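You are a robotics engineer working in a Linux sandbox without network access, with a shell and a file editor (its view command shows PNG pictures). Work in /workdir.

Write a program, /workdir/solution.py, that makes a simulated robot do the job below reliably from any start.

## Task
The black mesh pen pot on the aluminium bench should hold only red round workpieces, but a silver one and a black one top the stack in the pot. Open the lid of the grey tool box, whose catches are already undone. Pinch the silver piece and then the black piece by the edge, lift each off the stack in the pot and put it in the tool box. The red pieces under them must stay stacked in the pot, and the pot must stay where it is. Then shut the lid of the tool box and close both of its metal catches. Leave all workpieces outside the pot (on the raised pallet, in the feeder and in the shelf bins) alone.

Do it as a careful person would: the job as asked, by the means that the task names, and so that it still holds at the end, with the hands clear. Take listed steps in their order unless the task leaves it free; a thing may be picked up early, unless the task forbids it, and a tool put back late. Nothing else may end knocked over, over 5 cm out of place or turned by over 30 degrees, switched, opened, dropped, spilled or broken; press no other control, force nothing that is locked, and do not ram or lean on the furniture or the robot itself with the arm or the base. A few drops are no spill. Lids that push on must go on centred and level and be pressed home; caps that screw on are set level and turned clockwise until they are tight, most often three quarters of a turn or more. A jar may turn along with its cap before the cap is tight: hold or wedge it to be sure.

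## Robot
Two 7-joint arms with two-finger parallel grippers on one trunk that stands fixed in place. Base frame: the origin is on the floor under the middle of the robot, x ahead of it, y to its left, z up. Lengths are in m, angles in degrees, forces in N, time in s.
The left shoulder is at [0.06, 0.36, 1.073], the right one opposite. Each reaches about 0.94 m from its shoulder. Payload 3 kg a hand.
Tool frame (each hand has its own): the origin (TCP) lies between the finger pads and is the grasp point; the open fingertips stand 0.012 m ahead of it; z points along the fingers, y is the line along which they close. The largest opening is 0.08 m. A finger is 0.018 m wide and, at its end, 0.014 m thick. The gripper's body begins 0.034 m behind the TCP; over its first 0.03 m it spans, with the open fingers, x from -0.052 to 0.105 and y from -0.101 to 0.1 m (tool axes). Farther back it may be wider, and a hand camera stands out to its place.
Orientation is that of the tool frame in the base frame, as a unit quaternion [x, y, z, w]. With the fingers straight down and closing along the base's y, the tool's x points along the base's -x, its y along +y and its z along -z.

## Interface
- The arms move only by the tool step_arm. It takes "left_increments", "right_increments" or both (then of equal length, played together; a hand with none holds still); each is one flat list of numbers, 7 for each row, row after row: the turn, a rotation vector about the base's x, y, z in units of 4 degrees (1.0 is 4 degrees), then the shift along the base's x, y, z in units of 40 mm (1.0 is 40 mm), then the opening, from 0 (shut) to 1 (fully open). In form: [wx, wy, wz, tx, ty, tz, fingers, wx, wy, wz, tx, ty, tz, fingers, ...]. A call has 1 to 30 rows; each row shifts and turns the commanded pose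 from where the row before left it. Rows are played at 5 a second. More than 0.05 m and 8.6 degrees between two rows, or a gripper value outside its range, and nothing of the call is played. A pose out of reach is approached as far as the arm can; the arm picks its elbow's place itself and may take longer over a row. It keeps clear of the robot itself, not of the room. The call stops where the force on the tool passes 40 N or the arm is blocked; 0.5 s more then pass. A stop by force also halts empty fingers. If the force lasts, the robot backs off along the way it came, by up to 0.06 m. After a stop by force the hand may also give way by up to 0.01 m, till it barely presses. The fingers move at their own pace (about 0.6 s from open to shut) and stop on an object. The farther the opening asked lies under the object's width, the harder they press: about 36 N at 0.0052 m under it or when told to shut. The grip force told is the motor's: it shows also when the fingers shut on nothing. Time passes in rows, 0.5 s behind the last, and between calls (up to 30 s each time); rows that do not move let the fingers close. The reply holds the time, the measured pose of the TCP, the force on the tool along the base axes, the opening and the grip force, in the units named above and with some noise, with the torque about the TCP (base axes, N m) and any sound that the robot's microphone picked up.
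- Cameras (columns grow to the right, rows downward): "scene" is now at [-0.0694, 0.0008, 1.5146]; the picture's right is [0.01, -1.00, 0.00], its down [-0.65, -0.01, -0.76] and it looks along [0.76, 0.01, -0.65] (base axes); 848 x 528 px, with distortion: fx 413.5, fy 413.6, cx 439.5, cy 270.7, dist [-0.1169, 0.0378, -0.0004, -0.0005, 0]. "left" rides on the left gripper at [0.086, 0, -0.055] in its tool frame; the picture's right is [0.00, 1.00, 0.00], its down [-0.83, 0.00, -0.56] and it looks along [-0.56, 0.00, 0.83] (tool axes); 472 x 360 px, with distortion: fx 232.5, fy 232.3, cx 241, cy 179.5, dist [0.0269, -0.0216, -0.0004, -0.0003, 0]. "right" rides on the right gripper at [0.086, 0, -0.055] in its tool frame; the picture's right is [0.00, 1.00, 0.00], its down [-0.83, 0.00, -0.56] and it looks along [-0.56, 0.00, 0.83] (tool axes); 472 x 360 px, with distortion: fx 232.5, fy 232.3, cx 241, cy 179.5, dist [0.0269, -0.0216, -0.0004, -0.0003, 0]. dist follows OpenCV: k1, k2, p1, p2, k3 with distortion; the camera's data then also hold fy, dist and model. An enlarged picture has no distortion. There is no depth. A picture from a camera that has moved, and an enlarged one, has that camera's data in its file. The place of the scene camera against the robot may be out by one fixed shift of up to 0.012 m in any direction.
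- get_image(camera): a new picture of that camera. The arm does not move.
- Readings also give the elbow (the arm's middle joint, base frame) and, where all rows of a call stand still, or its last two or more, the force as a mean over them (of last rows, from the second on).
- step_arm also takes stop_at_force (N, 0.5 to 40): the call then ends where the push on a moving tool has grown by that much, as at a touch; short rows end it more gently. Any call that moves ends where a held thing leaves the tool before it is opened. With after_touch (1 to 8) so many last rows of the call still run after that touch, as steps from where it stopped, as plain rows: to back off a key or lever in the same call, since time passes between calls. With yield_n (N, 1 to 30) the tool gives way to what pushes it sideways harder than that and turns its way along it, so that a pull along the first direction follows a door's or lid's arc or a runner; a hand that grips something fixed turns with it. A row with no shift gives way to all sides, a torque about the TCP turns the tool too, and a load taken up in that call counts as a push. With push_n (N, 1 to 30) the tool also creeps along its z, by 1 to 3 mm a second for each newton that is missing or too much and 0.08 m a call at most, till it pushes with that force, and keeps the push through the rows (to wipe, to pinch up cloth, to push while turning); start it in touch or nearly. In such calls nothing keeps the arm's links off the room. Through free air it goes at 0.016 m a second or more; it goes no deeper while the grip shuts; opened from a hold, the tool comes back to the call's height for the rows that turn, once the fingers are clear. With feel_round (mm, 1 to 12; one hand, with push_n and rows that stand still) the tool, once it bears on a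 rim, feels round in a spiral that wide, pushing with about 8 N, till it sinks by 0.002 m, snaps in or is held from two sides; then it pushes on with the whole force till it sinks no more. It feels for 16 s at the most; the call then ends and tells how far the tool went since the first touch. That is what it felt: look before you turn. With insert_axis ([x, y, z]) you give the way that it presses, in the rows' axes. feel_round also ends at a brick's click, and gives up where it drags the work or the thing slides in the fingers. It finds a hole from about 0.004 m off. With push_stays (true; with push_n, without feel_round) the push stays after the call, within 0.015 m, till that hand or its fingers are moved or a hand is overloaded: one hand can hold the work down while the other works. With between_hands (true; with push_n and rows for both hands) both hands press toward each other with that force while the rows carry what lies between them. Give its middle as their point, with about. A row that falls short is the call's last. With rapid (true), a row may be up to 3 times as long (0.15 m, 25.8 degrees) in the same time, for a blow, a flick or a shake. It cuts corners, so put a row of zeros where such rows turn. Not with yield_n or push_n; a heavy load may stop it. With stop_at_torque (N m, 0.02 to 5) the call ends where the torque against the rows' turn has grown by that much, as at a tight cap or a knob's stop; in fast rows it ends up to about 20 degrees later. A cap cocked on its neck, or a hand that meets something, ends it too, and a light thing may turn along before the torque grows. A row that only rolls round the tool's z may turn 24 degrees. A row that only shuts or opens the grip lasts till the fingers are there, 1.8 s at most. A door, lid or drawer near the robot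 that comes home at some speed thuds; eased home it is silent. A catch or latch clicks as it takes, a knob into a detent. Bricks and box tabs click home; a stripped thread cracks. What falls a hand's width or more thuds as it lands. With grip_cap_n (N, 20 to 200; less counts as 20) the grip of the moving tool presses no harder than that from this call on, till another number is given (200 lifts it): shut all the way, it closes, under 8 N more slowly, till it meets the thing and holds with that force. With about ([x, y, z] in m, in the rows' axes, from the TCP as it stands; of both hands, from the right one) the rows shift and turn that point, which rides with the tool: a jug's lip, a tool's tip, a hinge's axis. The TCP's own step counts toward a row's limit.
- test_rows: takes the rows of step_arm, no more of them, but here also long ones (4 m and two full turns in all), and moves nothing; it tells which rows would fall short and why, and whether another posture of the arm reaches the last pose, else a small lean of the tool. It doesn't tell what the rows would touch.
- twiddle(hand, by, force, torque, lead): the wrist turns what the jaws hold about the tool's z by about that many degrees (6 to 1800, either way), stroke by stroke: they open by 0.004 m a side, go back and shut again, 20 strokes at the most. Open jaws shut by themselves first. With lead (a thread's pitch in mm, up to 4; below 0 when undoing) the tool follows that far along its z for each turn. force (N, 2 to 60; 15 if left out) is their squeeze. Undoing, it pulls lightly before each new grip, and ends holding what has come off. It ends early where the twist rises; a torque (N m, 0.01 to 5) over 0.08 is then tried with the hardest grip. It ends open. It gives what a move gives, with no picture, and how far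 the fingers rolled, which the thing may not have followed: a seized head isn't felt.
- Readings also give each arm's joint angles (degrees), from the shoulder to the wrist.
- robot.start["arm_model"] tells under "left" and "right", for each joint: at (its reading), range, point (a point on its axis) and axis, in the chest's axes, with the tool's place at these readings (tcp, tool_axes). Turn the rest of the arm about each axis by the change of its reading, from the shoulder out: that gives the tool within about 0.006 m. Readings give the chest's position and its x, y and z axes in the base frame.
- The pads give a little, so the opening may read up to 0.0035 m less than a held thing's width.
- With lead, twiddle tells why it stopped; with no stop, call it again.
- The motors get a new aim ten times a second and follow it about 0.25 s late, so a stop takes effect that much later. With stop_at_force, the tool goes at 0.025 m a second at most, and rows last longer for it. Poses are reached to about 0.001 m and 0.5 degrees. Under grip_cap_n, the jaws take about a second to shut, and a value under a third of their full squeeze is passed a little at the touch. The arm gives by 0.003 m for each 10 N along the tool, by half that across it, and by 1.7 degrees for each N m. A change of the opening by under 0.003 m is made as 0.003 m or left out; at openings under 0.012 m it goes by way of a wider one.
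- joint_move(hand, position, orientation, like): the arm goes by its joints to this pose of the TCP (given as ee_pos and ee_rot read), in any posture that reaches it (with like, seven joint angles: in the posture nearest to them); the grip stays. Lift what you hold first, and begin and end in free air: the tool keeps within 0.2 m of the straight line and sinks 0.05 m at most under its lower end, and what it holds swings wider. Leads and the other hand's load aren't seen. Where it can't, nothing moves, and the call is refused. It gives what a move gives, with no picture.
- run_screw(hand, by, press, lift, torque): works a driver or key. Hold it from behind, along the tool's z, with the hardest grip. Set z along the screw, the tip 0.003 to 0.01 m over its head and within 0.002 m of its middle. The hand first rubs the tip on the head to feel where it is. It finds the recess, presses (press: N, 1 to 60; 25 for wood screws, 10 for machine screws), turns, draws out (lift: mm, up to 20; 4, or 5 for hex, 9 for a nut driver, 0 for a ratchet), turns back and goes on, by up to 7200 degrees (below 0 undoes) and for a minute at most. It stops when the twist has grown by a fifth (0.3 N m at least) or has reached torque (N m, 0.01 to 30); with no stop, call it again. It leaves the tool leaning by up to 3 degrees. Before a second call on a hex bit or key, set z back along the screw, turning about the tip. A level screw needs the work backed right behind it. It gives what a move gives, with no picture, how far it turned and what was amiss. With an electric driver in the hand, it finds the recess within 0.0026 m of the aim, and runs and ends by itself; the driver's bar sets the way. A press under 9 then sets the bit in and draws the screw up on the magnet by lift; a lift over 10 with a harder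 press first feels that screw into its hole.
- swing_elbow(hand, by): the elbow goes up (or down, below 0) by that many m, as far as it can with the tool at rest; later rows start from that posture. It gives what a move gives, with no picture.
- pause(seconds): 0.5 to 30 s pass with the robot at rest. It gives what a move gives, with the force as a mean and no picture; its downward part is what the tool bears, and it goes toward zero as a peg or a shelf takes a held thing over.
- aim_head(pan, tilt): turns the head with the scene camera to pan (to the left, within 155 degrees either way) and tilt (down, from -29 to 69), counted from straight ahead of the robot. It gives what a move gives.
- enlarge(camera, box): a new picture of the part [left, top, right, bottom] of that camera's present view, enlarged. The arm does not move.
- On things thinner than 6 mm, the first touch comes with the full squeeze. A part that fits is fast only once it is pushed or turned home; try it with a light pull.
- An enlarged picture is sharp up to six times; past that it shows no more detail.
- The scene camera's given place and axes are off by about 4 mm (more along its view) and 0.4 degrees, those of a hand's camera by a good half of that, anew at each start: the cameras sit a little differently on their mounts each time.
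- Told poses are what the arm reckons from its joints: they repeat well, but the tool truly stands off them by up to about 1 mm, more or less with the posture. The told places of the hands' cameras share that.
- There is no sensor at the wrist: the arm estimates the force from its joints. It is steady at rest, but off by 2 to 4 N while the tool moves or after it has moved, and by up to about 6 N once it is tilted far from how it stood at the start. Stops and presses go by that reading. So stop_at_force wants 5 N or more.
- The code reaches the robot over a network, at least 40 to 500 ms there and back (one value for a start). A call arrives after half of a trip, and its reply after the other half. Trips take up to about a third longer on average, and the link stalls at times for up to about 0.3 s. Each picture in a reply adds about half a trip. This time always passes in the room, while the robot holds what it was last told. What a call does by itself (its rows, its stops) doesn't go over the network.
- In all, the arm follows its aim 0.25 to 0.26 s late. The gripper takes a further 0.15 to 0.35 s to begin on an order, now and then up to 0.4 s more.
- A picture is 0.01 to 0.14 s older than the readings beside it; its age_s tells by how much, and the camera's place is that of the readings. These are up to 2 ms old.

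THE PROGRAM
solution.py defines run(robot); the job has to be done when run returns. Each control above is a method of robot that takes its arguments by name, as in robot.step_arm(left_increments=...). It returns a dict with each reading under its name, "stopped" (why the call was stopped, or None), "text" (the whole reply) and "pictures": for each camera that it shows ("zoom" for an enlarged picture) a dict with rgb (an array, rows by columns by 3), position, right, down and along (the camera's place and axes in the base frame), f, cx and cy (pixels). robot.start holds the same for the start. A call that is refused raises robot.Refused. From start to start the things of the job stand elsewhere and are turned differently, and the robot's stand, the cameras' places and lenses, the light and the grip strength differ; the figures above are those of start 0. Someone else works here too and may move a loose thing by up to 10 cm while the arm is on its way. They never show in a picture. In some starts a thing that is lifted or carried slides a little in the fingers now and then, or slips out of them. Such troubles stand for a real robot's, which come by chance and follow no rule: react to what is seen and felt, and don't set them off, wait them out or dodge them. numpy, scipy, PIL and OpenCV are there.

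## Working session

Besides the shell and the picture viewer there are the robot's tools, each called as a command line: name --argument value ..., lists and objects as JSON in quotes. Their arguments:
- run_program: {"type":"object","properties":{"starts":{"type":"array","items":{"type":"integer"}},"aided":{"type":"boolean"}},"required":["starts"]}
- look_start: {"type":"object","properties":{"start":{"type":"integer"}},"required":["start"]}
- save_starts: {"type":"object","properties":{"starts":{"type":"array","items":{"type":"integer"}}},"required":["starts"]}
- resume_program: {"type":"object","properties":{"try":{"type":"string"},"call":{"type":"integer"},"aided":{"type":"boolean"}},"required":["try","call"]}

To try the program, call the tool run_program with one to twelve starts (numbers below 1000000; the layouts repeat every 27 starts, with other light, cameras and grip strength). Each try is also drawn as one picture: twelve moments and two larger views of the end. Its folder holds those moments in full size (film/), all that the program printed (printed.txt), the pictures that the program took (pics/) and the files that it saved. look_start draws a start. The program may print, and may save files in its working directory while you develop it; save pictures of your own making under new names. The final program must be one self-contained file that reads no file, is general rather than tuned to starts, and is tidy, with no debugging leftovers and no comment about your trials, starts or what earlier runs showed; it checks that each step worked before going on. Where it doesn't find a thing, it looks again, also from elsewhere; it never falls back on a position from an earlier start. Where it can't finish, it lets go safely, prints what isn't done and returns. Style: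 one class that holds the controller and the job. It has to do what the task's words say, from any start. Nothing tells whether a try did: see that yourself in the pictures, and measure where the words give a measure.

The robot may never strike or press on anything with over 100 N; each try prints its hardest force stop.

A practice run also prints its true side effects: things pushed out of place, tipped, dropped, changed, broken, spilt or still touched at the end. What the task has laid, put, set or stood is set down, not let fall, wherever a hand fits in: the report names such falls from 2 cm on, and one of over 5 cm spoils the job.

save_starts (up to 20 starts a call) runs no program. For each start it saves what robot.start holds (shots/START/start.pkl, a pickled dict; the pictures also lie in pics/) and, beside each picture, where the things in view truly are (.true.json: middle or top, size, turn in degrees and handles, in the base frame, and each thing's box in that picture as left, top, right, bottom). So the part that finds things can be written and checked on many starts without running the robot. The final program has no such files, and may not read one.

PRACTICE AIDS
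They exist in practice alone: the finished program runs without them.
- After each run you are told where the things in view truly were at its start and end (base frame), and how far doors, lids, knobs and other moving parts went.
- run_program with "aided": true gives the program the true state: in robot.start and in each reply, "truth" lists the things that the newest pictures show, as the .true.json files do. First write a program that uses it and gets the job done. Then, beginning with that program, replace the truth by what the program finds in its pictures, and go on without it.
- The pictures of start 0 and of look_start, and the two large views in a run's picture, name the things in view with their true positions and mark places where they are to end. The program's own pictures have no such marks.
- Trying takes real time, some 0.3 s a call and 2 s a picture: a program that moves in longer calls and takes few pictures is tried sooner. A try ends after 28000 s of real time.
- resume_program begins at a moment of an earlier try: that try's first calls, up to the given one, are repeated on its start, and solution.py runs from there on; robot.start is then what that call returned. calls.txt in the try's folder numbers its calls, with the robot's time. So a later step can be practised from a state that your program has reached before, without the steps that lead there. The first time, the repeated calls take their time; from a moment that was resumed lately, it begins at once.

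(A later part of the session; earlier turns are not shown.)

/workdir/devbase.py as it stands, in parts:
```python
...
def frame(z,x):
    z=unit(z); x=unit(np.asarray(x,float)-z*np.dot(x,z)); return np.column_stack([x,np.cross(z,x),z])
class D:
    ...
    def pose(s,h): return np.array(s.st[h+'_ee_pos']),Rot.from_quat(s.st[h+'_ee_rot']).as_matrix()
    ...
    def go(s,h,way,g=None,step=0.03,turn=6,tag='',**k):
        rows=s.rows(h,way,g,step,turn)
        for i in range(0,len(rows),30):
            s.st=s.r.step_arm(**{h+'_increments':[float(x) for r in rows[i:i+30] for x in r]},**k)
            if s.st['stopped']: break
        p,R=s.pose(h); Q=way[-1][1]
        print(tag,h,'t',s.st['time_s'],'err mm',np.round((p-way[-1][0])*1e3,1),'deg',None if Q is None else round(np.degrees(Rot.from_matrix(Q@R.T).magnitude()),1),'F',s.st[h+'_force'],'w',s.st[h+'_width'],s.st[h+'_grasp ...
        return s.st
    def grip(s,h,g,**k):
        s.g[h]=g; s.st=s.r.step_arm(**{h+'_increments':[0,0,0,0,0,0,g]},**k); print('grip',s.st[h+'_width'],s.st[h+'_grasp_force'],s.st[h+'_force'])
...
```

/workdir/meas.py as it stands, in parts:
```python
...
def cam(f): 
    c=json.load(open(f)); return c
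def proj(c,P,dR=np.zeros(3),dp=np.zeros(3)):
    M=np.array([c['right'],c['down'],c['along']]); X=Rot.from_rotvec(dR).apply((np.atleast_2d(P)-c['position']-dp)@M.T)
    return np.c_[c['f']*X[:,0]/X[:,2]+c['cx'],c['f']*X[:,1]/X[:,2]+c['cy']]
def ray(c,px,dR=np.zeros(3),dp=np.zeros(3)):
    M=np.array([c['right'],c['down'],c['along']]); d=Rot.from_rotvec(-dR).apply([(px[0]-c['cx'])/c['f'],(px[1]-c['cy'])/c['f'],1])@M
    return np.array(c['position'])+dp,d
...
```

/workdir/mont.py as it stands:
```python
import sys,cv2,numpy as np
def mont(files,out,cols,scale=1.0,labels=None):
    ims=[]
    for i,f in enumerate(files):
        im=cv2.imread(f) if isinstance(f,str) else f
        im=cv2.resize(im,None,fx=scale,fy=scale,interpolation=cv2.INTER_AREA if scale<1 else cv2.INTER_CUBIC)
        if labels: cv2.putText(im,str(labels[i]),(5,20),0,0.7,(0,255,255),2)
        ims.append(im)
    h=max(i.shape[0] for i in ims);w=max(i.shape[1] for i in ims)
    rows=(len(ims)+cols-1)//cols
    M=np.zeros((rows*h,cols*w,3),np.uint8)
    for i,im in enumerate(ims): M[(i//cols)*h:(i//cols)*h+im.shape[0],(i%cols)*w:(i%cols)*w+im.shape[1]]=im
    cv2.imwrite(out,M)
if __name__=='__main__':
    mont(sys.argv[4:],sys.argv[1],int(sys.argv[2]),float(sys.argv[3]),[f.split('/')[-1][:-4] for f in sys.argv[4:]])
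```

View /workdir/v/m.png

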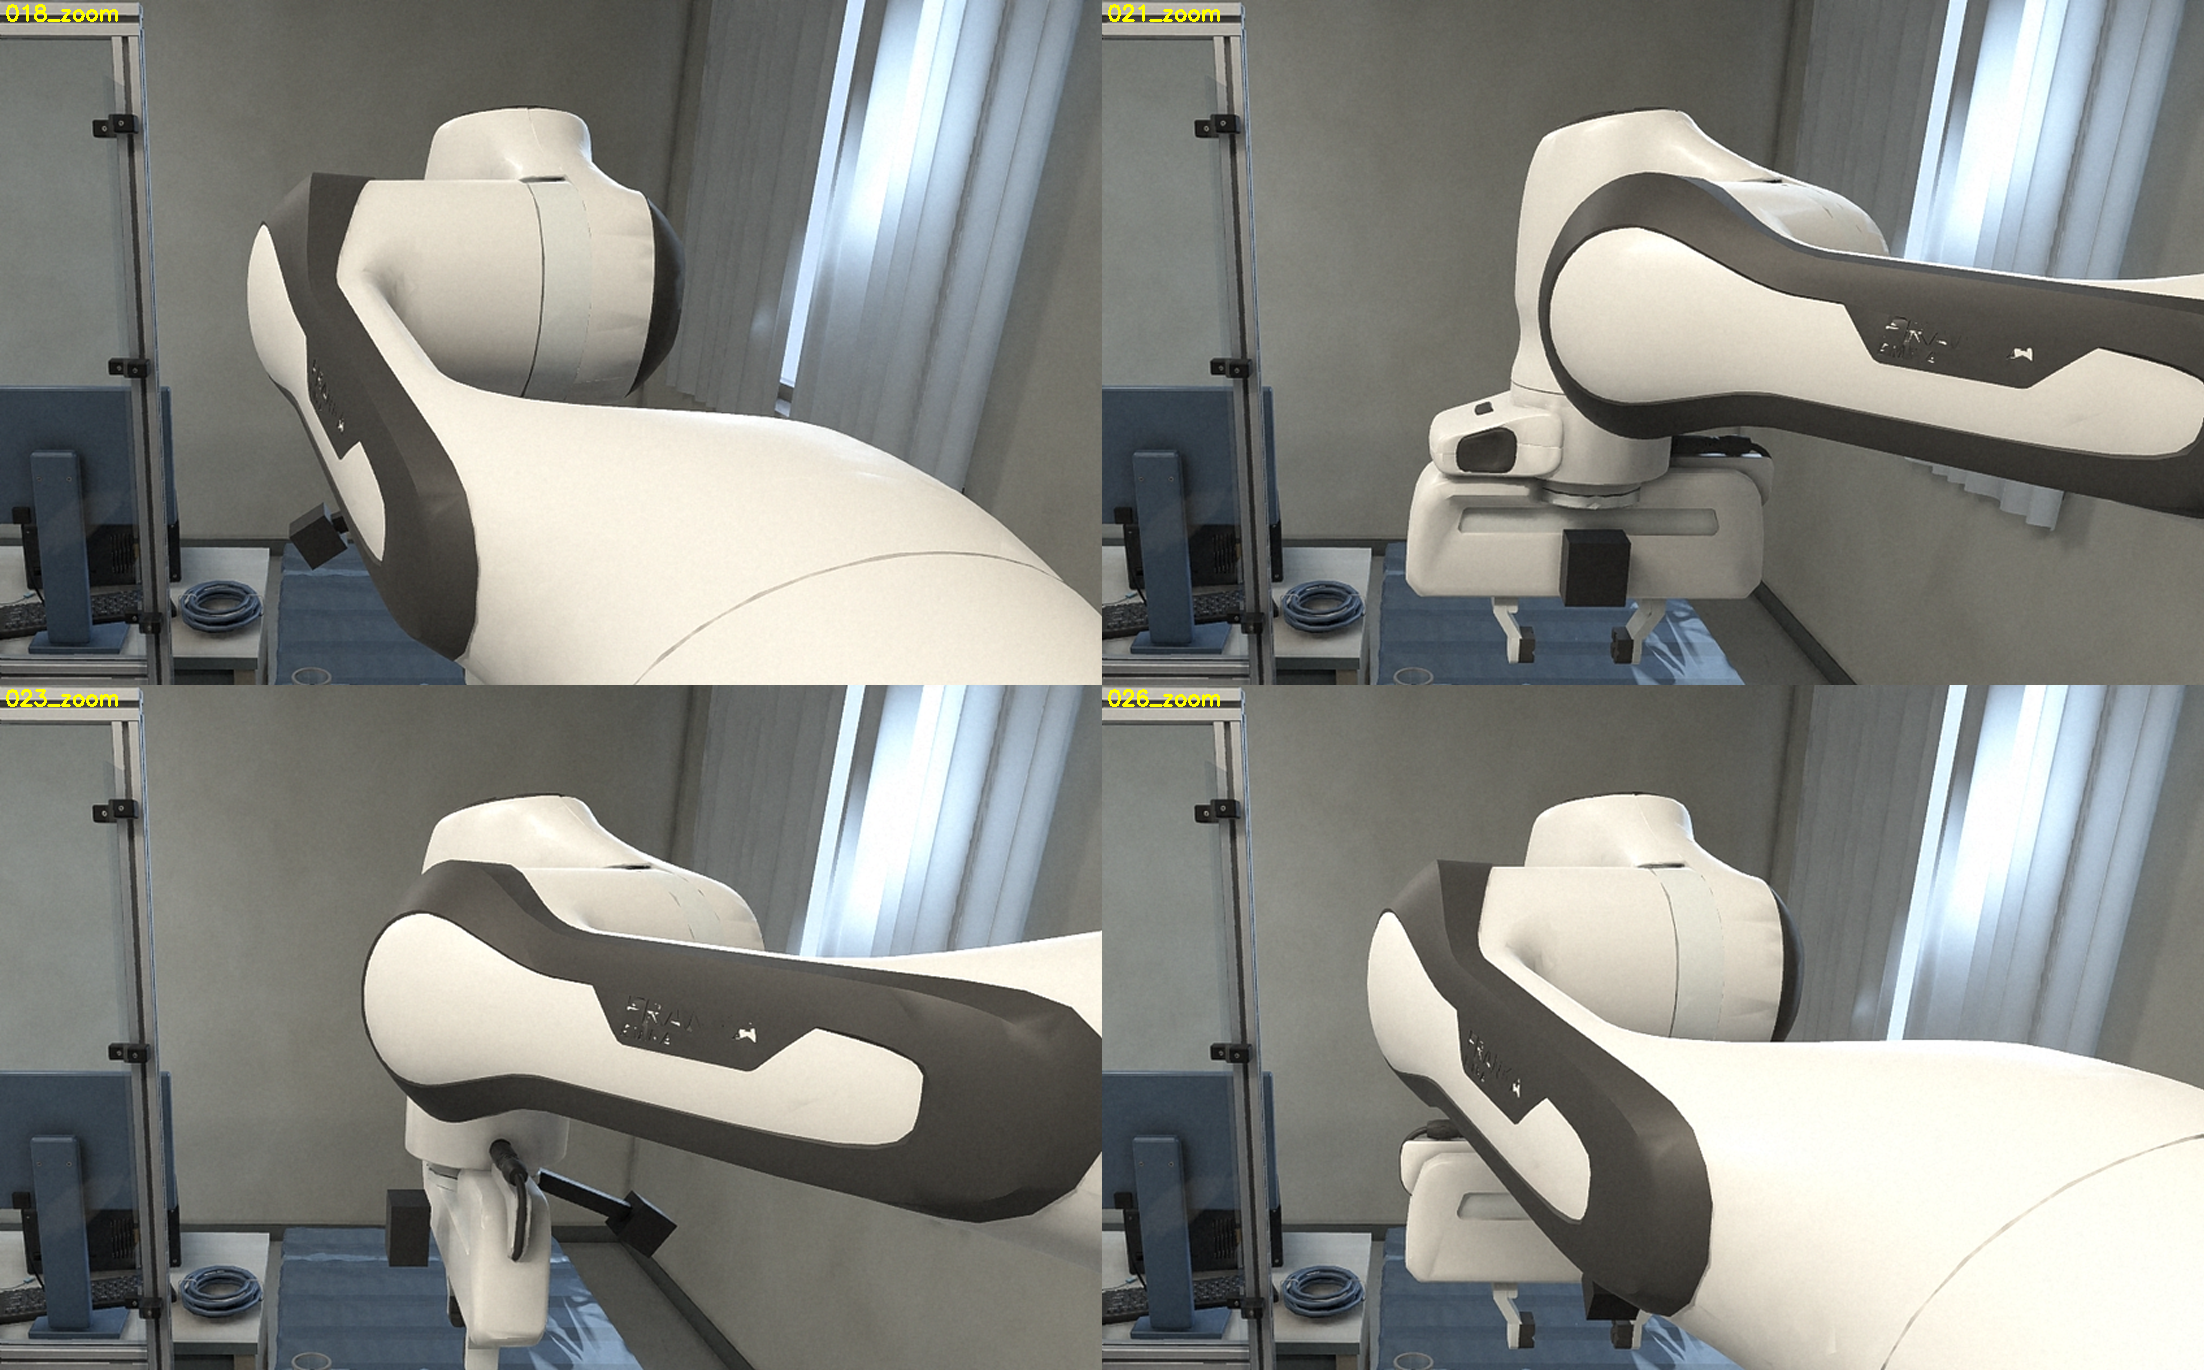

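```bash
cd /workdir; cat > t1.py <<'E'
from meas import *
R=__import__('glob').glob('runs/007*')[0]
c=cam(R+'/pics/023_zoom.json'); tcp=np.array([0.4502,-0.1002,1.2999]); x=np.array([0,-1,0.]);z=np.array([0,0,-1.]);y=np.cross(z,x)
def hit(c,px,off,ax,val):
    o,d=ray(c,((px[0]-off[0])/1.3,(px[1]-off[1])/1.3)); M=np.column_stack([x,y,z]); o=(o-tcp)@M; d=d@M; return np.round(o+d*(val-o[ax])/d[ax],3)
print(y)
for n,p,v in[('blk',(387,1200),.015),('blk',(388,1266),.015),('blk',(430,1266),.015),('cam',(645,1192),.012),('cam',(676,1225),.012),('cam',(651,1257),.012),('cam',(615,1230),.012),('stalk',(541,1175),.008),('hand bot',(472,1345),.098),('hand bot',(543,1345),.098),('hand top',(476,1200),.1),('hand top',(550,1200),.1),('fing',(467,1368),.04),('fing',(499,1368),.04)]: print(n,hit(c,p,(0,685),1,v))
c=cam(R+'/pics/021_zoom.json'); x=np.array([1,0,0.]);y=np.cross(z,x)
for n,p,v in[('blk',(1561,540),-.052),('blk',(1628,606),-.052),('hand',(1407,590),-.02),('hand',(1762,590),-.02),('knob',(1430,430),-.05),('knob',(1440,478),-.05),('top',(1600,112),0),('fin',(1492,600),-.01),('fin',(1506,640),-.009),('fin',(1508,662),-.009),('fin',(1534,662),-.009),('fin',(1612,662),-.009),('fin',(1640,662),-.009),('fin',(1665,600),-.01)]: print(n,hit(c,p,(1102,0),0,v))
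E
python3 t1.py
```

```text
[-1. -0. -0.]
blk [-0.054  0.015 -0.093]
blk [-0.052  0.015 -0.055]
blk [-0.029  0.015 -0.055]
cam [ 0.086  0.012 -0.097]
cam [ 0.105  0.012 -0.078]
cam [ 0.094  0.012 -0.059]
cam [ 0.072  0.012 -0.075]
stalk [ 0.03   0.008 -0.105]
hand bot [-0.019  0.098 -0.048]
hand bot [ 0.015  0.098 -0.048]
hand top [-0.022  0.1   -0.12 ]
hand top [ 0.011  0.1   -0.12 ]
fing [-0.009  0.04  -0.005]
fing [ 0.008  0.04  -0.005]
blk [-0.052 -0.02  -0.092]
blk [-0.052  0.016 -0.056]
hand [-0.02  -0.098 -0.052]
hand [-0.02   0.097 -0.052]
knob [-0.05  -0.087 -0.148]
knob [-0.05  -0.082 -0.124]
top [ 0.    -0.005 -0.292]
fin [-0.01  -0.05  -0.041]
fin [-0.009 -0.041 -0.016]
fin [-0.009 -0.039 -0.002]
fin [-0.009 -0.024 -0.002]
fin [-0.009  0.021 -0.002]
fin [-0.009  0.037 -0.002]
fin [-0.01   0.047 -0.042]
```

```bash
cd /workdir; cat > job.py <<'E'
def run(robot):
    d=D(robot); h='left'; R=frame([0,0,-1],[-1,0,0])
    def E(t,r): return np.round((np.array(r[h+'_ee_pos'])-t)*1e3,1).tolist()
    for t in [np.array([0.5,0.2,1.05]),np.array([0.55,0.25,1.0]),np.array([0.5,0.3,1.0])]:
        d.go(h,[(t,R)])
        print(' pause',[E(t,robot.pause(seconds=0.5)) for k in range(4)])
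        print(' zero',[E(t,robot.step_arm(left_increments=[0,0,0,0,0,0,1])) for k in range(3)])
        print(' .3mm z',[E(t,robot.step_arm(left_increments=[0,0,0,0,0,0.3/40,1])) for k in range(6)])
        d.st=robot.pause(seconds=0.5)
        o=[]
        for k in range(4):
            e=t-d.pose(h)[0]; d.st=robot.step_arm(left_increments=[0,0,0,*(e/0.04),1]); o.append(E(t,d.st))
        print(' corr',o)
    t=np.array([0.5,0.3,0.95]); d.go(h,[(t,R)],stop_at_force=6); print(' pause',[E(t,robot.pause(seconds=0.5)) for k in range(3)])
    robot.enlarge(camera=h,box=[91,220,391,330])
    for g in(0.0,0.25):
        d.grip(h,g); robot.enlarge(camera=h,box=[181,220,301,320])
    d.grip(h,1); robot.enlarge(camera=h,box=[91,220,191,320]);robot.enlarge(camera=h,box=[291,220,391,320])
    robot.enlarge(camera=h,box=[0,0,472,360])
E
cat devbase.py job.py > solution.py
```

```text
(no output)
```

run_program --starts '[23]' --aided true

```text
start 23: the program ran to its end; ended at 68 s after 70 calls; force stops 0; side effects: none; picture: runs/008_start23/film.png
truly, at the start (base frame, m): tool box lid middle [0.564, -0.088, 0.946], turned to -0.0 degrees (shut 0.0, open 105.0); round workpiece middle [0.53, 0.21, 0.897], turned -90.0 degrees; tool box middle [0.562, -0.089, 0.841], turned 25.0 degrees; round workpiece middle [0.53, 0.21, 0.874], turned -90.0 degrees; tool box left catch middle [0.399, -0.043, 0.861], turned to 100.0 degrees (shut 0.0, open 100.0); tool box right catch middle [0.495, -0.245, 0.861], turned to 100.0 degrees (shut 0.0, open 100.0); round workpiece middle [0.53, 0.21, 0.852], turned -90.0 degrees
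truly, at the end (base frame, m): tool box lid middle [0.564, -0.088, 0.946], turned to -0.0 degrees (shut 0.0, open 105.0); round workpiece middle [0.53, 0.21, 0.897], turned -90.0 degrees; tool box middle [0.562, -0.089, 0.841], turned 25.0 degrees; round workpiece middle [0.53, 0.21, 0.874], turned -90.0 degrees; tool box left catch middle [0.399, -0.043, 0.861], turned to 100.0 degrees (shut 0.0, open 100.0); tool box right catch middle [0.495, -0.245, 0.861], turned to 100.0 degrees (shut 0.0, open 100.0); round workpiece middle [0.53, 0.21, 0.852], turned -90.0 degrees; round workpiece middle [0.53, 0.21, 0.829], turned -90.0 degrees; pen pot middle [0.53, 0.21, 0.829], turned -90.0 degrees; round workpiece middle [0.53, 0.21, 0.807], turned -90.0 degrees; eraser middle [0.53, 0.21, 0.79], turned -90.0 degrees; sponge middle [0.75, 0.45, 0.807]
truly, parts that move: tool box lid turns from 0 (shut) to 105 (open) degrees: -0 at the start, -0 to -0 on the way, -0 at the end; tool box left catch turns from 0 (shut) to 100 (open) degrees: 100 at the start, 100 to 100 on the way, 100 at the end; tool box right catch turns from 0 (shut) to 100 (open) degrees: 100 at the start, 100 to 100 on the way, 100 at the end
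 left t 2.6 err mm [-0.4  0.6  0.8] deg 0.3 F [0.1, 0.3, -0.1] w 0.0799 0.0 stop None {}
 pause [[-0.3, 0.6, 0.5], [-0.3, 0.6, 0.4], [-0.3, 0.6, 0.4], [-0.3, 0.6, 0.4]]
 zero [[-0.3, 0.6, 0.4], [-0.3, 0.6, 0.4], [-0.3, 0.6, 0.4]]
 .3mm z [[-0.3, 0.6, 0.4], [-0.3, 0.6, 0.4], [-0.3, 0.5, 1.5], [-0.3, 0.5, 1.4], [-0.3, 0.5, 1.4], [-0.2, 0.6, 2.6]]
 corr [[-0.2, 0.5, -0.1], [0.5, -0.9, 0.1], [-0.3, 0.4, 0.0], [-0.3, 0.3, 0.1]]
 left t 20.7 err mm [ 0.5 -0.3  0. ] deg 0.4 F [-1.2, 0.1, 0.0] w 0.0799 0.1 stop None {}
 pause [[0.4, -0.1, -0.4], [0.4, -0.1, -0.3], [0.4, -0.1, -0.3], [0.4, -0.1, -0.3]]
 zero [[0.4, -0.1, -0.3], [0.4, -0.1, -0.3], [0.4, -0.1, -0.3]]
 .3mm z [[0.4, -0.1, -0.3], [0.4, -0.1, -0.3], [0.5, -0.1, 0.9], [0.4, -0.1, 0.9], [0.4, -0.1, 0.9], [0.4, -0.1, 0.9]]
 corr [[0.4, -0.1, 0.9], [-0.6, 0.4, -0.2], [0.4, -0.2, -0.1], [0.4, -0.2, -0.1]]
 left t 38.8 err mm [-0.7 -0.7 -0.4] deg 0.3 F [1.1, -0.5, -0.2] w 0.0799 0.0 stop None {}
 pause [[-0.7, -0.7, -0.4], [-0.7, -0.7, -0.4], [-0.7, -0.7, -0.4], [-0.7, -0.7, -0.4]]
 zero [[-0.7, -0.7, -0.4], [-0.7, -0.7, -0.4], [-0.7, -0.7, -0.4]]
 .3mm z [[-0.7, -0.7, -0.4], [-0.8, -0.5, 0.5], [-0.7, -0.5, 0.4], [-0.7, -0.5, 0.4], [-0.2, 0.1, 1.5], [-0.2, 0.0, 1.5]]
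 corr [[-0.4, 0.3, 0.4], [0.1, -0.3, 0.4], [0.1, -0.3, -0.8], [0.0, -0.5, 0.1]]
 left t 58.2 err mm [-0.1  0.4 -0.1] deg 0.3 F [0.5, -0.5, 1.0] w 0.0799 0.2 stop None {}
 pause [[-0.1, 0.4, 0.1], [-0.1, 0.4, 0.1], [-0.1, 0.4, 0.1]]
grip 0.0 18.7 [0.5, -0.3, 0.9]
grip 0.0199 0.1 [0.5, -0.4, 1.0]
grip 0.0797 0.0 [0.5, -0.4, 1.1]
```

```bash
cd /workdir; R=$(ls -d runs/*|tail -1); cut -c1-230 $R/printed.txt | head -8; python3 mont.py v/m.png 3 1.2 $(ls $R/pics/*zoom*.png | head -8)
```

```text
 left t 2.6 err mm [-0.4  0.6  0.8] deg 0.3 F [0.1, 0.3, -0.1] w 0.0799 0.0 stop None {}
 pause [[-0.3, 0.6, 0.5], [-0.3, 0.6, 0.4], [-0.3, 0.6, 0.4], [-0.3, 0.6, 0.4]]
 zero [[-0.3, 0.6, 0.4], [-0.3, 0.6, 0.4], [-0.3, 0.6, 0.4]]
 .3mm z [[-0.3, 0.6, 0.4], [-0.3, 0.6, 0.4], [-0.3, 0.5, 1.5], [-0.3, 0.5, 1.4], [-0.3, 0.5, 1.4], [-0.2, 0.6, 2.6]]
 corr [[-0.2, 0.5, -0.1], [0.5, -0.9, 0.1], [-0.3, 0.4, 0.0], [-0.3, 0.3, 0.1]]
 left t 20.7 err mm [ 0.5 -0.3  0. ] deg 0.4 F [-1.2, 0.1, 0.0] w 0.0799 0.1 stop None {}
 pause [[0.4, -0.1, -0.4], [0.4, -0.1, -0.3], [0.4, -0.1, -0.3], [0.4, -0.1, -0.3]]
 zero [[0.4, -0.1, -0.3], [0.4, -0.1, -0.3], [0.4, -0.1, -0.3]]
```

View /workdir/v/m.png

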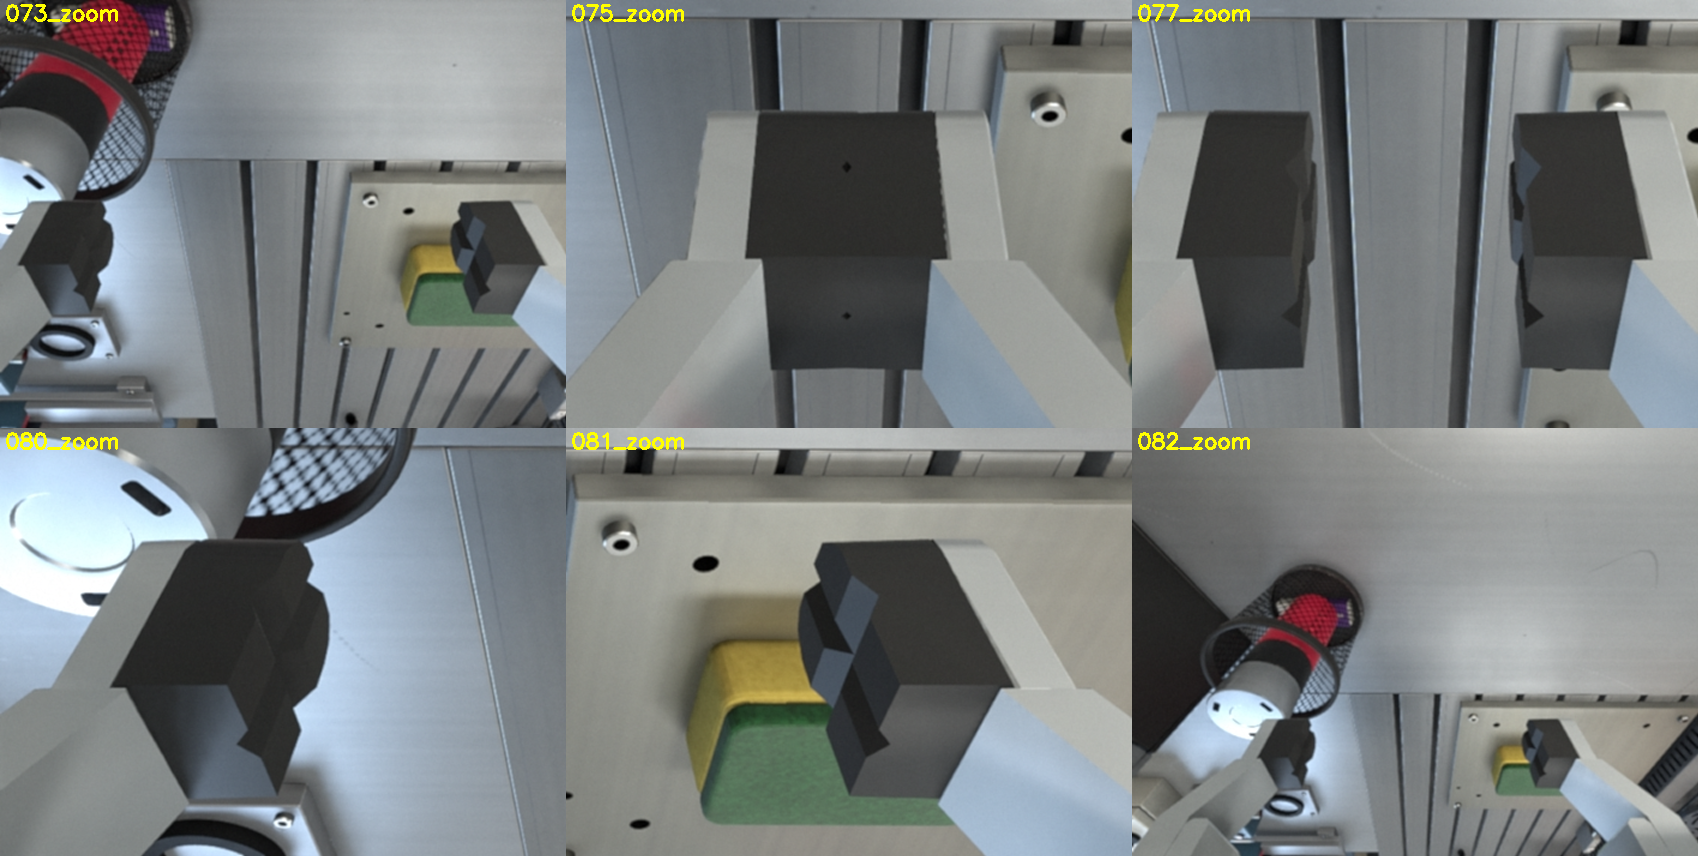

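```bash
mkdir -p /workdir/src; cd /workdir; cat > src/00_head.py <<'E'
"""Move the silver and the black workpiece from the pen pot into the tool box.

The program keeps one estimate of the scene (box, lid, pot, bench height and the mounting errors
of the cameras) and updates it by fitting the outlines of the things to every picture.  Each step
is chosen from many ways to do it, by the reach of the arms and their distance from all things.

Box frame: origin on the bench under the box's middle, u from the catches to the hinge, v along
the hinge, z up.  Lengths are in metres and angles in degrees.
"""
import itertools
from types import SimpleNamespace as Record

import cv2
import numpy as np
from scipy.sparse.csgraph import dijkstra
from scipy.spatial.transform import Rotation

HANDS = ('left', 'right')
EX, EY, EZ = np.eye(3)

# Tool box.
HALF_U, HALF_V, RIM, WALL = 0.100, 0.200, 0.123, 0.003
LID_FOOT, LID_TOP, LID_OPEN = 0.124, 0.177, 105.0
HINGE = np.array([0.104, 0.0, 0.124])
TAB = np.array([-0.1055, 0.0, 0.1295])
TAB_WIDTH = 0.070
HANDLE_TOP = 0.209
CATCH_PIVOT = np.array([-0.1026, 0.112, 0.092])
CATCH_OPEN, CATCH_LENGTH, CATCH_HALF, CATCH_FACE, CATCH_LIP = 100.0, 0.047, 0.019, 0.0075, 0.0125

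# Pen pot and workpieces; the stack stands on an eraser.
POT_RADIUS, POT_HEIGHT = 0.040, 0.098
PIECE_RADIUS, PIECE_HEIGHT, STACK_FOOT = 0.020, 0.0225, 0.0155
STACK = ('red', 'red', 'red', 'black', 'silver')

# Gripper, in the tool frame.
FULL_WIDTH = 0.080
FINGERTIP = np.array([0.009, 0.014, 0.012])
CAMERA_PLACE = np.array([0.086, 0.0, -0.055])

# Places in the estimate: box x, y, yaw; lid angle; catch angles; bench height; pot x, y;
# the stack's offset in the pot; a loose piece; shift and turn of each camera and of one view.
BOX, LID, CATCHES, BENCH = [0, 1, 2], 3, [4, 5], 6
POT, LEAN, PIECE = [7, 8], [9, 10], [11, 12]
CAMERA = {name: list(range(13 + 6 * i, 19 + 6 * i)) for i, name in enumerate(('scene', *HANDS))}
VIEW = list(range(31, 37))


def turn(axis, degrees):
    """Rotation matrices about unit axes; broadcasts over leading dimensions."""
    angle = np.radians(np.asarray(degrees, float))[..., None, None]
    cross = np.cross(np.eye(3), np.asarray(axis, float)[..., None, :])
    return np.eye(3) + np.sin(angle) * cross + (1 - np.cos(angle)) * (cross @ cross)


def turn_between(start, end):
    """Rotation vectors (radians) that carry one orientation into the other."""
    change = end @ np.swapaxes(start, -1, -2)
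    return Rotation.from_matrix(change.reshape(-1, 3, 3)).as_rotvec().reshape(change.shape[:-1])


def length(vectors):
    return np.sqrt((np.asarray(vectors) ** 2).sum(-1))


def unit(vectors):
    return vectors / np.maximum(length(vectors), 1e-9)[..., None]


def apply(matrices, vectors):
    return (matrices @ np.asarray(vectors, float)[..., None])[..., 0]


E
cat > src/20_scene.py <<'E'
    # ------------------------------------------------------------------ the scene's geometry

    def frame(self, part, state=None, angle=None):
        """Orientation and origin of a part in the base frame, at its estimated or a given angle."""
        state = self.state if state is None else state
        if part in ('pot', 'stack', 'piece'):
            place = state[PIECE] if part == 'piece' else state[POT] + state[LEAN] * (part == 'stack')
            return np.eye(3), np.append(place, state[BENCH])
        axes, origin = turn(EZ, state[BOX[2]]), np.append(state[BOX[:2]], state[BENCH])
        if part == 'lid':
            swing = turn(EY, state[LID] if angle is None else angle)
            return axes @ swing, origin + apply(axes, HINGE - apply(swing, HINGE))
        if part in CATCHES:
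            pivot = CATCH_PIVOT * [1, 1 if part == CATCHES[0] else -1, 1]
            return axes @ turn(-EY, state[part] if angle is None else angle), origin + axes @ pivot
        return axes, origin

    def locate(self, part, points, state=None, angle=None):
        """Points given in a part's frame, in the base frame."""
        axes, origin = self.frame(part, state, angle)
        return apply(axes, points) + origin

    @staticmethod
    def solids():
        """The tool box as blocks: {part: [(low corner, high corner), ...]}."""
        def shell(low, high, plate):
            u, v = HALF_U, HALF_V
            return [((-u, -v, plate), (u, v, plate + WALL)),
                    ((-u, -v, low), (WALL - u, v, high)), ((u - WALL, -v, low), (u, v, high)),
                    ((-u, -v, low), (u, WALL - v, high)), ((-u, v - WALL, low), (u, v, high))]
        knobs = [((-HALF_U - 0.009, v - half, LID_FOOT), (-HALF_U, v + half, LID_FOOT + 0.011))
                 for v, half in ((0, TAB_WIDTH / 2), (CATCH_PIVOT[1], 0.018), (-CATCH_PIVOT[1], 0.018))]
        handle = [((-0.006, -0.082, LID_TOP), (0.006, 0.082, HANDLE_TOP))]
        catch = [((-CATCH_FACE, -CATCH_HALF, 0), (0.002 - CATCH_FACE, CATCH_HALF, CATCH_LENGTH)),
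                 ((-CATCH_LIP, -CATCH_HALF, CATCH_LENGTH - 0.002), (0, CATCH_HALF, CATCH_LENGTH))]
        return {'body': shell(0, RIM, 0), 'lid': shell(LID_FOOT, LID_TOP, LID_TOP - WALL) + knobs + handle,
                CATCHES[0]: catch, CATCHES[1]: catch}

    @staticmethod
    def line(part, start, end, bright=(0, 0, 0), spacing=0.012):
        """Marks along a straight edge; `bright` points to its brighter side, where that is known."""
        start, end = np.array(start, float), np.array(end, float)
        count = max(3, int(length(end - start) / spacing))
        points = start + ((np.arange(count) + 1) / (count + 1))[:, None] * (end - start)
        return Record(part=part, points=points, along=np.tile(unit(end - start), (count, 1)),
                      bright=np.tile(np.array(bright, float), (count, 1)))

    @staticmethod
    def ring(part, radius, height, outward=0.0, upward=0.0):
        """Marks round a level circle, brighter `outward` and `upward` where that is known."""
        spokes = apply(turn(EZ, np.arange(0, 360, 10)), EX)
        return Record(part=part, points=radius * spokes + height * EZ, along=np.cross(EZ, spokes),
                      bright=outward * spokes + upward * EZ)

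    def rectangle(self, part, inset, height, outward=0.0, upward=0.0):
        corners = np.array([(-1, -1, 0), (1, -1, 0), (1, 1, 0), (-1, 1, 0)]) * [HALF_U - inset, HALF_V - inset, 0]
        return [self.line(part, a + height * EZ, b + height * EZ, outward * unit(a + b) + upward * EZ)
                for a, b in zip(corners, np.roll(corners, -1, axis=0))]

    def body_marks(self):
        shut = self.state[LID] < 2
        marks = self.rectangle('body', 0, 0, upward=-1)
        marks += self.rectangle('body', 0, RIM + 0.0005, upward=1) if shut else self.rectangle('body', 0.001, RIM)
        for u, v in itertools.product((-HALF_U, HALF_U), (-HALF_V, HALF_V)):
            marks.append(self.line('body', (u, v, 0), (u, v, RIM)))
        return marks

    def lid_marks(self):
        marks = self.rectangle('lid', 0.0005, LID_TOP - 0.0005)
        if self.state[LID] >= 2:
            marks += self.rectangle('lid', 0.001, LID_FOOT)
        for u, v in itertools.product((-HALF_U, HALF_U), (-HALF_V, HALF_V)):
            marks.append(self.line('lid', (u, v, LID_FOOT), (u, v, LID_TOP)))
        return marks

    def catch_marks(self, catch):
        marks = [self.line(catch, (-CATCH_FACE, v, 0.004), (-CATCH_FACE, v, CATCH_LENGTH), spacing=0.004)
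                 for v in (-CATCH_HALF, CATCH_HALF)]
        return marks + [self.line(catch, (u, -CATCH_HALF, z), (u, CATCH_HALF, z), spacing=0.005)
                        for u, z in ((0, CATCH_LENGTH), (-CATCH_FACE, CATCH_LENGTH))]

    def box_marks(self):
        return self.body_marks() + self.lid_marks() + self.catch_marks(CATCHES[0]) + self.catch_marks(CATCHES[1])

E
cat > src/30_see.py <<'E'
    # ------------------------------------------------------------------ pictures

    def read_picture(self, camera, picture):
        rgb = picture['rgb'].astype(np.float32)
        return Record(camera=camera, eye=np.array(picture['position']), rgb=rgb,
                      axes=np.array([picture[key] for key in ('right', 'down', 'along')]),
                      focal=np.array([picture['f'], picture.get('fy', picture['f'])]),
                      centre=np.array([picture['cx'], picture['cy']]), dist=picture.get('dist', np.zeros(5)),
                      shade=np.log(cv2.GaussianBlur(rgb.mean(2), (0, 0), 0.8) + 25),
                      robot=np.concatenate([self.own_balls(hand, camera) for hand in HANDS]),
                      tool=self.pose(camera) if camera in HANDS else None)

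    def project(self, shot, points, state=None):
        """Pixels of points in the base frame, and whether they lie in the picture."""
        state = self.state if state is None else state
        error = state[CAMERA[shot.camera]] + state[VIEW]
        local = (points - shot.eye) @ shot.axes.T - error[:3]
        local = local - np.cross(np.radians(error[3:]), local)
        x, y = np.moveaxis(np.clip(local[..., :2] / np.maximum(local[..., 2:], 0.01), -1.6, 1.6), -1, 0)
        k1, k2, p1, p2, k3 = shot.dist
        r2 = x * x + y * y
        scale = 1 + r2 * (k1 + r2 * (k2 + r2 * k3))
        pixels = np.stack([x * scale + 2 * p1 * x * y + p2 * (r2 + 2 * x * x),
                           y * scale + 2 * p2 * x * y + p1 * (r2 + 2 * y * y)], -1) * shot.focal + shot.centre
        inside = ((pixels > 3) & (pixels < np.array(shot.shade.shape[::-1]) - 4)).all(-1)
        return pixels, inside & (local[..., 2] > 0.02) & (r2 < 2.4)

    @staticmethod
    def sample(image, pixels):
        pixels = np.asarray(pixels, np.float32)
        values = cv2.remap(image, pixels.reshape(len(pixels), -1, 2), None, cv2.INTER_LINEAR,
                           borderMode=cv2.BORDER_REPLICATE)
        return values.reshape(pixels.shape[:-1] + image.shape[2:])

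    def unhidden(self, shot, points):
        """Which points are hidden neither by the robot nor by the box or the stack."""
        rays = unit(shot.eye - points)
        reach = length(shot.eye - points)[:, None]
        starts = points + 0.003 * rays
        balls = shot.robot
        if self.pot_found:
            heights = np.arange(STACK_FOOT, self.stack_top(), 0.004)
            heights = np.clip(heights, 0, self.stack_top() - 0.9 * PIECE_RADIUS)
            balls = np.vstack([balls, np.c_[self.locate('stack', np.outer(heights, EZ)),
                                            np.full(len(heights), 0.97 * PIECE_RADIUS)]])
        offsets = balls[None, :, :3] - starts[:, None]
        depth = np.clip((offsets * rays[:, None]).sum(-1), 0, reach)
        clear = (length(offsets - depth[..., None] * rays[:, None]) > balls[:, 3]).all(1)
        for part, blocks in self.solids().items() if self.box_found else ():
            axes, origin = self.frame(part)
            hits = (np.array(blocks) - ((starts - origin) @ axes)[:, None, None]) / (rays @ axes + 1e-9)[:, None, None]
            enter, leave = hits.min(2).max(-1), hits.max(2).min(-1)
            clear &= ~((leave > np.maximum(enter, 0)) & (enter < reach)).any(1)
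        return clear

    def mark_points(self, shot, marks, state=None):
        """Points, edge directions and bright sides of marks, in the base frame."""
        frames = {part: shot.tool[::-1] if part == 'tool' else self.frame(part, state)
                  for part in {mark.part for mark in marks}}
        return (np.vstack([m.points @ frames[m.part][0].T + frames[m.part][1] for m in marks]),
                np.vstack([m.along @ frames[m.part][0].T for m in marks]),
                np.vstack([m.bright @ frames[m.part][0].T for m in marks]))

    def edge_profiles(self, shot, marks, reach):
        """Edge strength across each visible mark, `reach` pixels to either side."""
        points, along, bright = self.mark_points(shot, marks)
        pixels, seen = self.project(shot, points)
        if marks[0].part != 'tool':
            seen &= self.unhidden(shot, points)
        index = np.flatnonzero(seen)
        if not len(index):
            return None
        tangent = unit(self.project(shot, points + 0.001 * along)[0] - pixels)[index]
        normal = tangent @ [[0, 1], [-1, 0]]
        side = np.sign(((self.project(shot, points + 0.001 * bright)[0] - pixels)[index] * normal).sum(-1))[:, None]
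        steps = np.arange(-np.ceil(reach) - 1, np.ceil(reach) + 1.1, 0.5)
        strip = (pixels[index, None, None] + steps[:, None, None] * normal[:, None, None]
                 + np.arange(-2, 3)[:, None] * tangent[:, None, None])
        profile = self.sample(shot.shade, strip).mean(-1)
        slope = profile[:, 4:] - profile[:, :-4]
        return Record(index=index, pixels=pixels[index], normal=normal, steps=steps[2:-2],
                      strength=np.where(side == 0, np.abs(slope), np.maximum(side * slope, 0)),
                      scale=shot.focal[0] / length(points[index] - shot.eye))

    def find_edges(self, shot, marks, reach):
        """For each visible mark, the offset (pixels) and the contrast of the edge that suits it best."""
        edges = self.edge_profiles(shot, marks, reach)
        if edges is None:
            return None
        before, here, after = edges.strength[:, :-2], edges.strength[:, 1:-1], edges.strength[:, 2:]
        peaks = np.where((here > before) & (here >= after), here, 0)
        best = np.argmax(np.sqrt(peaks) * np.exp(-(edges.steps[1:-1] / reach) ** 2), axis=1)
        pick = np.arange(len(best)), best
        bend = np.minimum(before[pick] - 2 * here[pick] + after[pick], -1e-6)
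        edges.offset = edges.steps[1:-1][best] + np.clip(0.25 * (before[pick] - after[pick]) / bend, -0.25, 0.25)
        edges.contrast = np.clip((peaks[pick] - 0.015) / 0.04, 0, 1)
        return edges

    def agreement(self, shots, marks):
        """How many visible marks have an edge in their place, and how many are visible."""
        matched = total = 0.0
        for shot in shots:
            edges = self.find_edges(shot, marks, 4)
            if edges is not None:
                matched += (edges.contrast * np.exp(-(edges.offset / (1.2 + 0.001 * edges.scale)) ** 2)).sum()
                total += len(edges.index)
        return matched, total

    def loosen(self, places, spread):
        """Forget what is known of some entries of the estimate, beyond the given spread."""
        self.spread[places, :] = 0
        self.spread[:, places] = 0
        self.spread[places, places] = np.square(spread)

    def refine(self, shot, marks, slack=0.006):
        """Update the estimate from one picture (a robust, iterated Kalman step on the edges)."""
        self.state[VIEW] = 0
        self.loosen(VIEW, [1e-6] * 6 if marks[0].part == 'tool' else [0.0004] * 3 + [0.06] * 3)
        prior, prior_weight = self.state.copy(), np.linalg.inv(self.spread)
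        others = [i for name in CAMERA if name != shot.camera for i in CAMERA[name]]
        free = [i for i in range(len(prior)) if i not in others]
        scale = shot.focal[0] / length(self.mark_points(shot, marks)[0] - shot.eye).min()
        weight = prior_weight
        for reach in np.geomspace(np.clip(slack * scale, 3, 25), 2.5, 6):
            edges = self.find_edges(shot, marks, reach)
            if edges is None:
                break
            slopes = np.zeros((len(edges.index), len(prior)))
            for i in free:
                nudged = self.state + 1e-4 * np.eye(len(prior))[i]
                pixels = self.project(shot, self.mark_points(shot, marks, nudged)[0][edges.index], nudged)[0]
                slopes[:, i] = ((pixels - edges.pixels) * edges.normal).sum(-1) / 1e-4
            noise = 1.0 + (0.0002 if marks[0].part == 'tool' else 0.0015) * edges.scale
            step = np.zeros(len(prior))
            for tolerance in np.array([1.0, 0.5, 0.3, 0.3]) * reach:
                trust = edges.contrast / (1 + ((edges.offset - slopes @ step) / tolerance) ** 2) ** 2 / noise ** 2
                weight = prior_weight + slopes.T @ (trust[:, None] * slopes)
                step = np.linalg.solve(weight, slopes.T @ (trust * edges.offset) + prior_weight @ (prior - self.state))
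            self.state += step
        self.spread = np.linalg.inv(weight)
        self.state[VIEW] = 0

    def top_view(self, shot, image, grid, height):
        """A picture drawn onto a level plane, and where the camera sees that plane."""
        points = np.dstack([grid, np.full(grid.shape[:2], self.state[BENCH] + height)])
        pixels, inside = self.project(shot, points)
        return self.sample(image, pixels), inside

    def search_box(self, shots, centre, reach, yaws):
        """Likely poses of the box, from the votes of its level edges over a grid of places."""
        cell, border = 0.005, 64
        count = int(reach / cell)
        ticks = np.arange(-count - border, count + border + 1) * cell
        grid = np.dstack(np.meshgrid(centre[0] + ticks, centre[1] + ticks))
        places = grid[border:-border, border:-border]
        level = self.state.copy()
        level[BOX], level[BENCH] = 0, 0
        marks = [self.mark_points(None, [mark], level) for mark in self.body_marks() + self.lid_marks()]
        marks = [mark for mark in marks if abs(mark[1][0, 2]) < 0.05]
        if self.state[LID] < 2:
            marks += [(np.outer(np.linspace(-0.06, 0.06, 16), EY) + (0.007 * side, 0, HANDLE_TOP - 0.006),
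                       EY[None], side * EX[None]) for side in (-1, 1)]
        votes = np.zeros((len(yaws),) + places.shape[:2], np.float32)
        for shot in shots:
            slopes = {}
            for points, _, _ in marks:
                height = round(points[0, 2], 3)
                if height not in slopes:
                    view, inside = self.top_view(shot, shot.shade, grid, height)
                    slopes[height] = [cv2.Sobel(view, -1, *order, scale=0.25) * inside for order in ((1, 0), (0, 1))]
            for vote, axes in zip(votes, turn(EZ, yaws)):
                for points, along, bright in marks:
                    tangent, normal = axes @ along[0], axes @ np.cross(along[0], EZ)
                    slope_x, slope_y = slopes[round(points[0, 2], 3)]
                    across = np.float32(normal[0]) * slope_x + np.float32(normal[1]) * slope_y
                    side = (axes @ bright[0]) @ normal - bright[0, 2]
                    edge = np.abs(across) if side == 0 else np.float32(np.sign(side)) * across
                    edge = edge - np.abs(np.float32(tangent[0]) * slope_x + np.float32(tangent[1]) * slope_y)
                    edge = cv2.dilate(np.clip(edge / np.float32(0.2 if side else 0.1), -0.3, 1), np.ones((3, 3)))
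                    total = 0
                    for i, j in np.rint((points[::2] @ axes.T)[:, :2] / cell).astype(int) + border:
                        total = total + edge[j:j + 2 * count + 1, i:i + 2 * count + 1]
                    if bright[0, 2]:
                        total *= (shot.eye[:2] - places - (axes @ points[0])[:2]) @ normal[:2] > 0
                    vote += total - 0.25 * len(points[::2]) * (total != 0)
        poses = []
        for _ in range(3):
            k, j, i = np.unravel_index(np.argmax(votes), votes.shape)
            poses.append(np.append(places[j, i], yaws[k]))
            votes[np.abs((yaws - yaws[k] + 90) % 180 - 90) < 7, max(j - 3, 0):j + 4, max(i - 3, 0):i + 4] = -1e9
        return poses

E
cat > percdev.py <<'E'
import pickle,json,time,sys
src=open('src/00_head.py').read()+'class Job:\n'+open('src/20_scene.py').read()+open('src/30_see.py').read()
exec(src)
class T(Job):
    def __init__(s,d):
        s.d=d; s.state=np.zeros(37); s.spread=np.eye(37)*1e-6; s.state[BENCH]=0.78; s.state[CATCHES]=100
        s.loosen([BENCH],0.003); s.loosen(CAMERA['scene'],[0.007]*3+[0.4]*3)
        for h in HANDS: s.loosen(CAMERA[h],[0.002]*3+[0.25]*3)
        s.pot_found=s.box_found=False
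    def pose(s,h): return np.array(s.d[h+'_ee_pos']),Rotation.from_quat(s.d[h+'_ee_rot']).as_matrix()
    def own_balls(s,h,c):
        p,R=s.pose(h); return np.array([[*(p+R@[0,y*(0.047+k*0.006),0.003-k*0.015]),0.013] for y in(-1,1) for k in range(3)])
    def draw(s,shot,marks,z=1):
        im=cv2.resize(np.ascontiguousarray(shot.rgb[...,::-1]).astype(np.uint8),None,fx=z,fy=z,interpolation=cv2.INTER_CUBIC); e=s.find_edges(shot,marks,4)
        if e is not None:
          for p,o,c in zip(e.pixels,e.offset,e.contrast): cv2.circle(im,tuple(np.rint(((p+.5)*z-.5)*16).astype(int)),14,(0,255,0) if abs(o)<1.3 and c>.3 else (0,0,255),-1,cv2.LINE_AA,4)
        return im
def truth(s):
    th={}
    for c in ['scene','left','right']:
        for t in json.load(open(f'shots/{s}/pics/000_{c}.true.json'))['things']: th[t['name']]=t
    a=np.array(th['tool box lid']['pivot'])-th['tool box lid']['handles'][0]; yaw=np.degrees(np.arctan2(a[1],a[0]))
    if 'tool box left catch' in th and 'tool box right catch' in th:
        a=np.array(th['tool box left catch']['pivot'])-th['tool box right catch']['pivot']; y2=np.degrees(np.arctan2(-a[0],a[1])); yaw+=((y2-yaw+180)%360-180)/2
    return np.array([*th['tool box lid']['centre'][:2],yaw]),np.array(th['round workpiece']['centre'][:2])
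if __name__=='__main__':
  for s in map(int,sys.argv[1:] or range(27)):
    d=pickle.load(open(f'shots/{s}/start.pkl','rb')); j=T(d); shots=[j.read_picture(c,d['pictures'][c]) for c in CAMERA]
    tb,tp=truth(s); t=time.time()
    P=j.search_box(shots[:1],(0.6,0),0.45,np.arange(0,180,3.)); t1=time.time()-t
    err=lambda p:np.round([*((p[:2]-tb[:2])*1e3),(p[2]-tb[2]+90)%180-90],1)
    j.box_found=True; j.state[BOX]=P[0]; j.loosen(BOX,[.02,.02,4])
    if abs((P[0][2]-tb[2]+180)%360-180)>90: j.state[2]+=180
    for sh in shots: j.refine(sh,j.box_marks(),0.012 if sh.camera=='scene' else 0.015)
    m,n=j.agreement(shots,j.box_marks())
    print(s,round(t1,1),round(time.time()-t,1),err(P[0]),err(j.state[BOX]),round(j.state[BENCH],4),round(m/n,2),n)
E
python3 percdev.py
```

```text
0 1.1 1.7 [-9.  -7.   1.5] [-0.3 -0.9 -0.2] 0.7773 0.81 666.0
1 0.9 1.4 [348.  504.   82.7] [341.6 490.   82.3] 0.7841 0.45 598.0
2 0.9 1.4 [0.  6.  1.8] [-3.6  1.3 -0.2] 0.7791 0.87 594.0
3 0.9 1.4 [ 1.   1.  -0.6] [ 1.8 -1.7  0. ] 0.7814 0.83 630.0
4 0.9 1.3 [-4.   4.  -3.4] [ 0.4 -2.1 -0.1] 0.781 0.85 425.0
5 0.8 1.4 [17.   4.   1.1] [9.2 1.  0.1] 0.7803 0.8 547.0
6 0.9 1.4 [295.  413.    2.9] [308.1 417.7   2.6] 0.7785 0.51 518.0
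7 0.9 1.4 [312.  397.    6.7] [319.7 400.9   6.8] 0.7839 0.5 607.0
8 0.9 1.4 [  2.  -12.   -0.5] [-1.1 -5.   0.1] 0.7797 0.89 389.0
9 0.9 1.4 [ 7.   4.  -1.1] [-3.3 -1.4  0.1] 0.7823 0.84 572.0
10 0.9 1.4 [ 4.  14.   0.3] [ 0.4  5.3 -0. ] 0.7799 0.83 544.0
11 0.9 1.4 [10.   8.   2.7] [ 3.5 -0.4  0.4] 0.7797 0.84 522.0
12 0.9 1.4 [-15.    7.    1.4] [-2.5 -0.  -0.1] 0.7834 0.9 635.0
13 0.8 1.2 [ -5.  -14.    0.7] [-2.1 -3.6 -0.1] 0.7815 0.9 596.0
14 1.0 1.5 [10.   1.   1.1] [-1.1  0.6  0. ] 0.7813 0.84 618.0
15 0.9 1.4 [-6.  -2.   1.8] [-6.7  0.5  0.1] 0.7839 0.87 569.0
16 1.1 1.6 [ 5.   8.  -2.4] [-2.1 -0.5  0.1] 0.7816 0.87 433.0
17 0.8 1.3 [  3. -12.   1.] [-1.4 -2.9 -0.3] 0.7804 0.87 465.0
18 0.9 1.3 [262.  481.   10.7] [280.6 488.1  10.6] 0.7791 0.55 540.0
19 0.8 1.2 [-2.   1.   1.6] [-1.8  1.7  0. ] 0.7809 0.89 585.0
20 1.1 1.6 [10.  -4.  -1.3] [ 3.6 -2.  -0.1] 0.7789 0.81 683.0
21 0.9 1.4 [-7.   7.  -0.2] [ 1.4 -0.1  0. ] 0.779 0.81 789.0
22 0.8 1.2 [292.  492.   16.6] [288.9 487.4  16.6] 0.7838 0.39 633.0
23 0.7 1.2 [21.  -7.   1.5] [ 1.7  0.1 -0.4] 0.7809 0.81 590.0
24 0.8 1.3 [-5.   4.   1.3] [2.8 1.3 0.3] 0.782 0.85 566.0
25 0.9 1.4 [ 1.  -3.   0.4] [ 1.5  0.7 -0.2] 0.7803 0.81 589.0
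26 0.8 1.3 [307.  331.   -9.2] [317.8 342.7  -9.7] 0.7778 0.54 556.0
```

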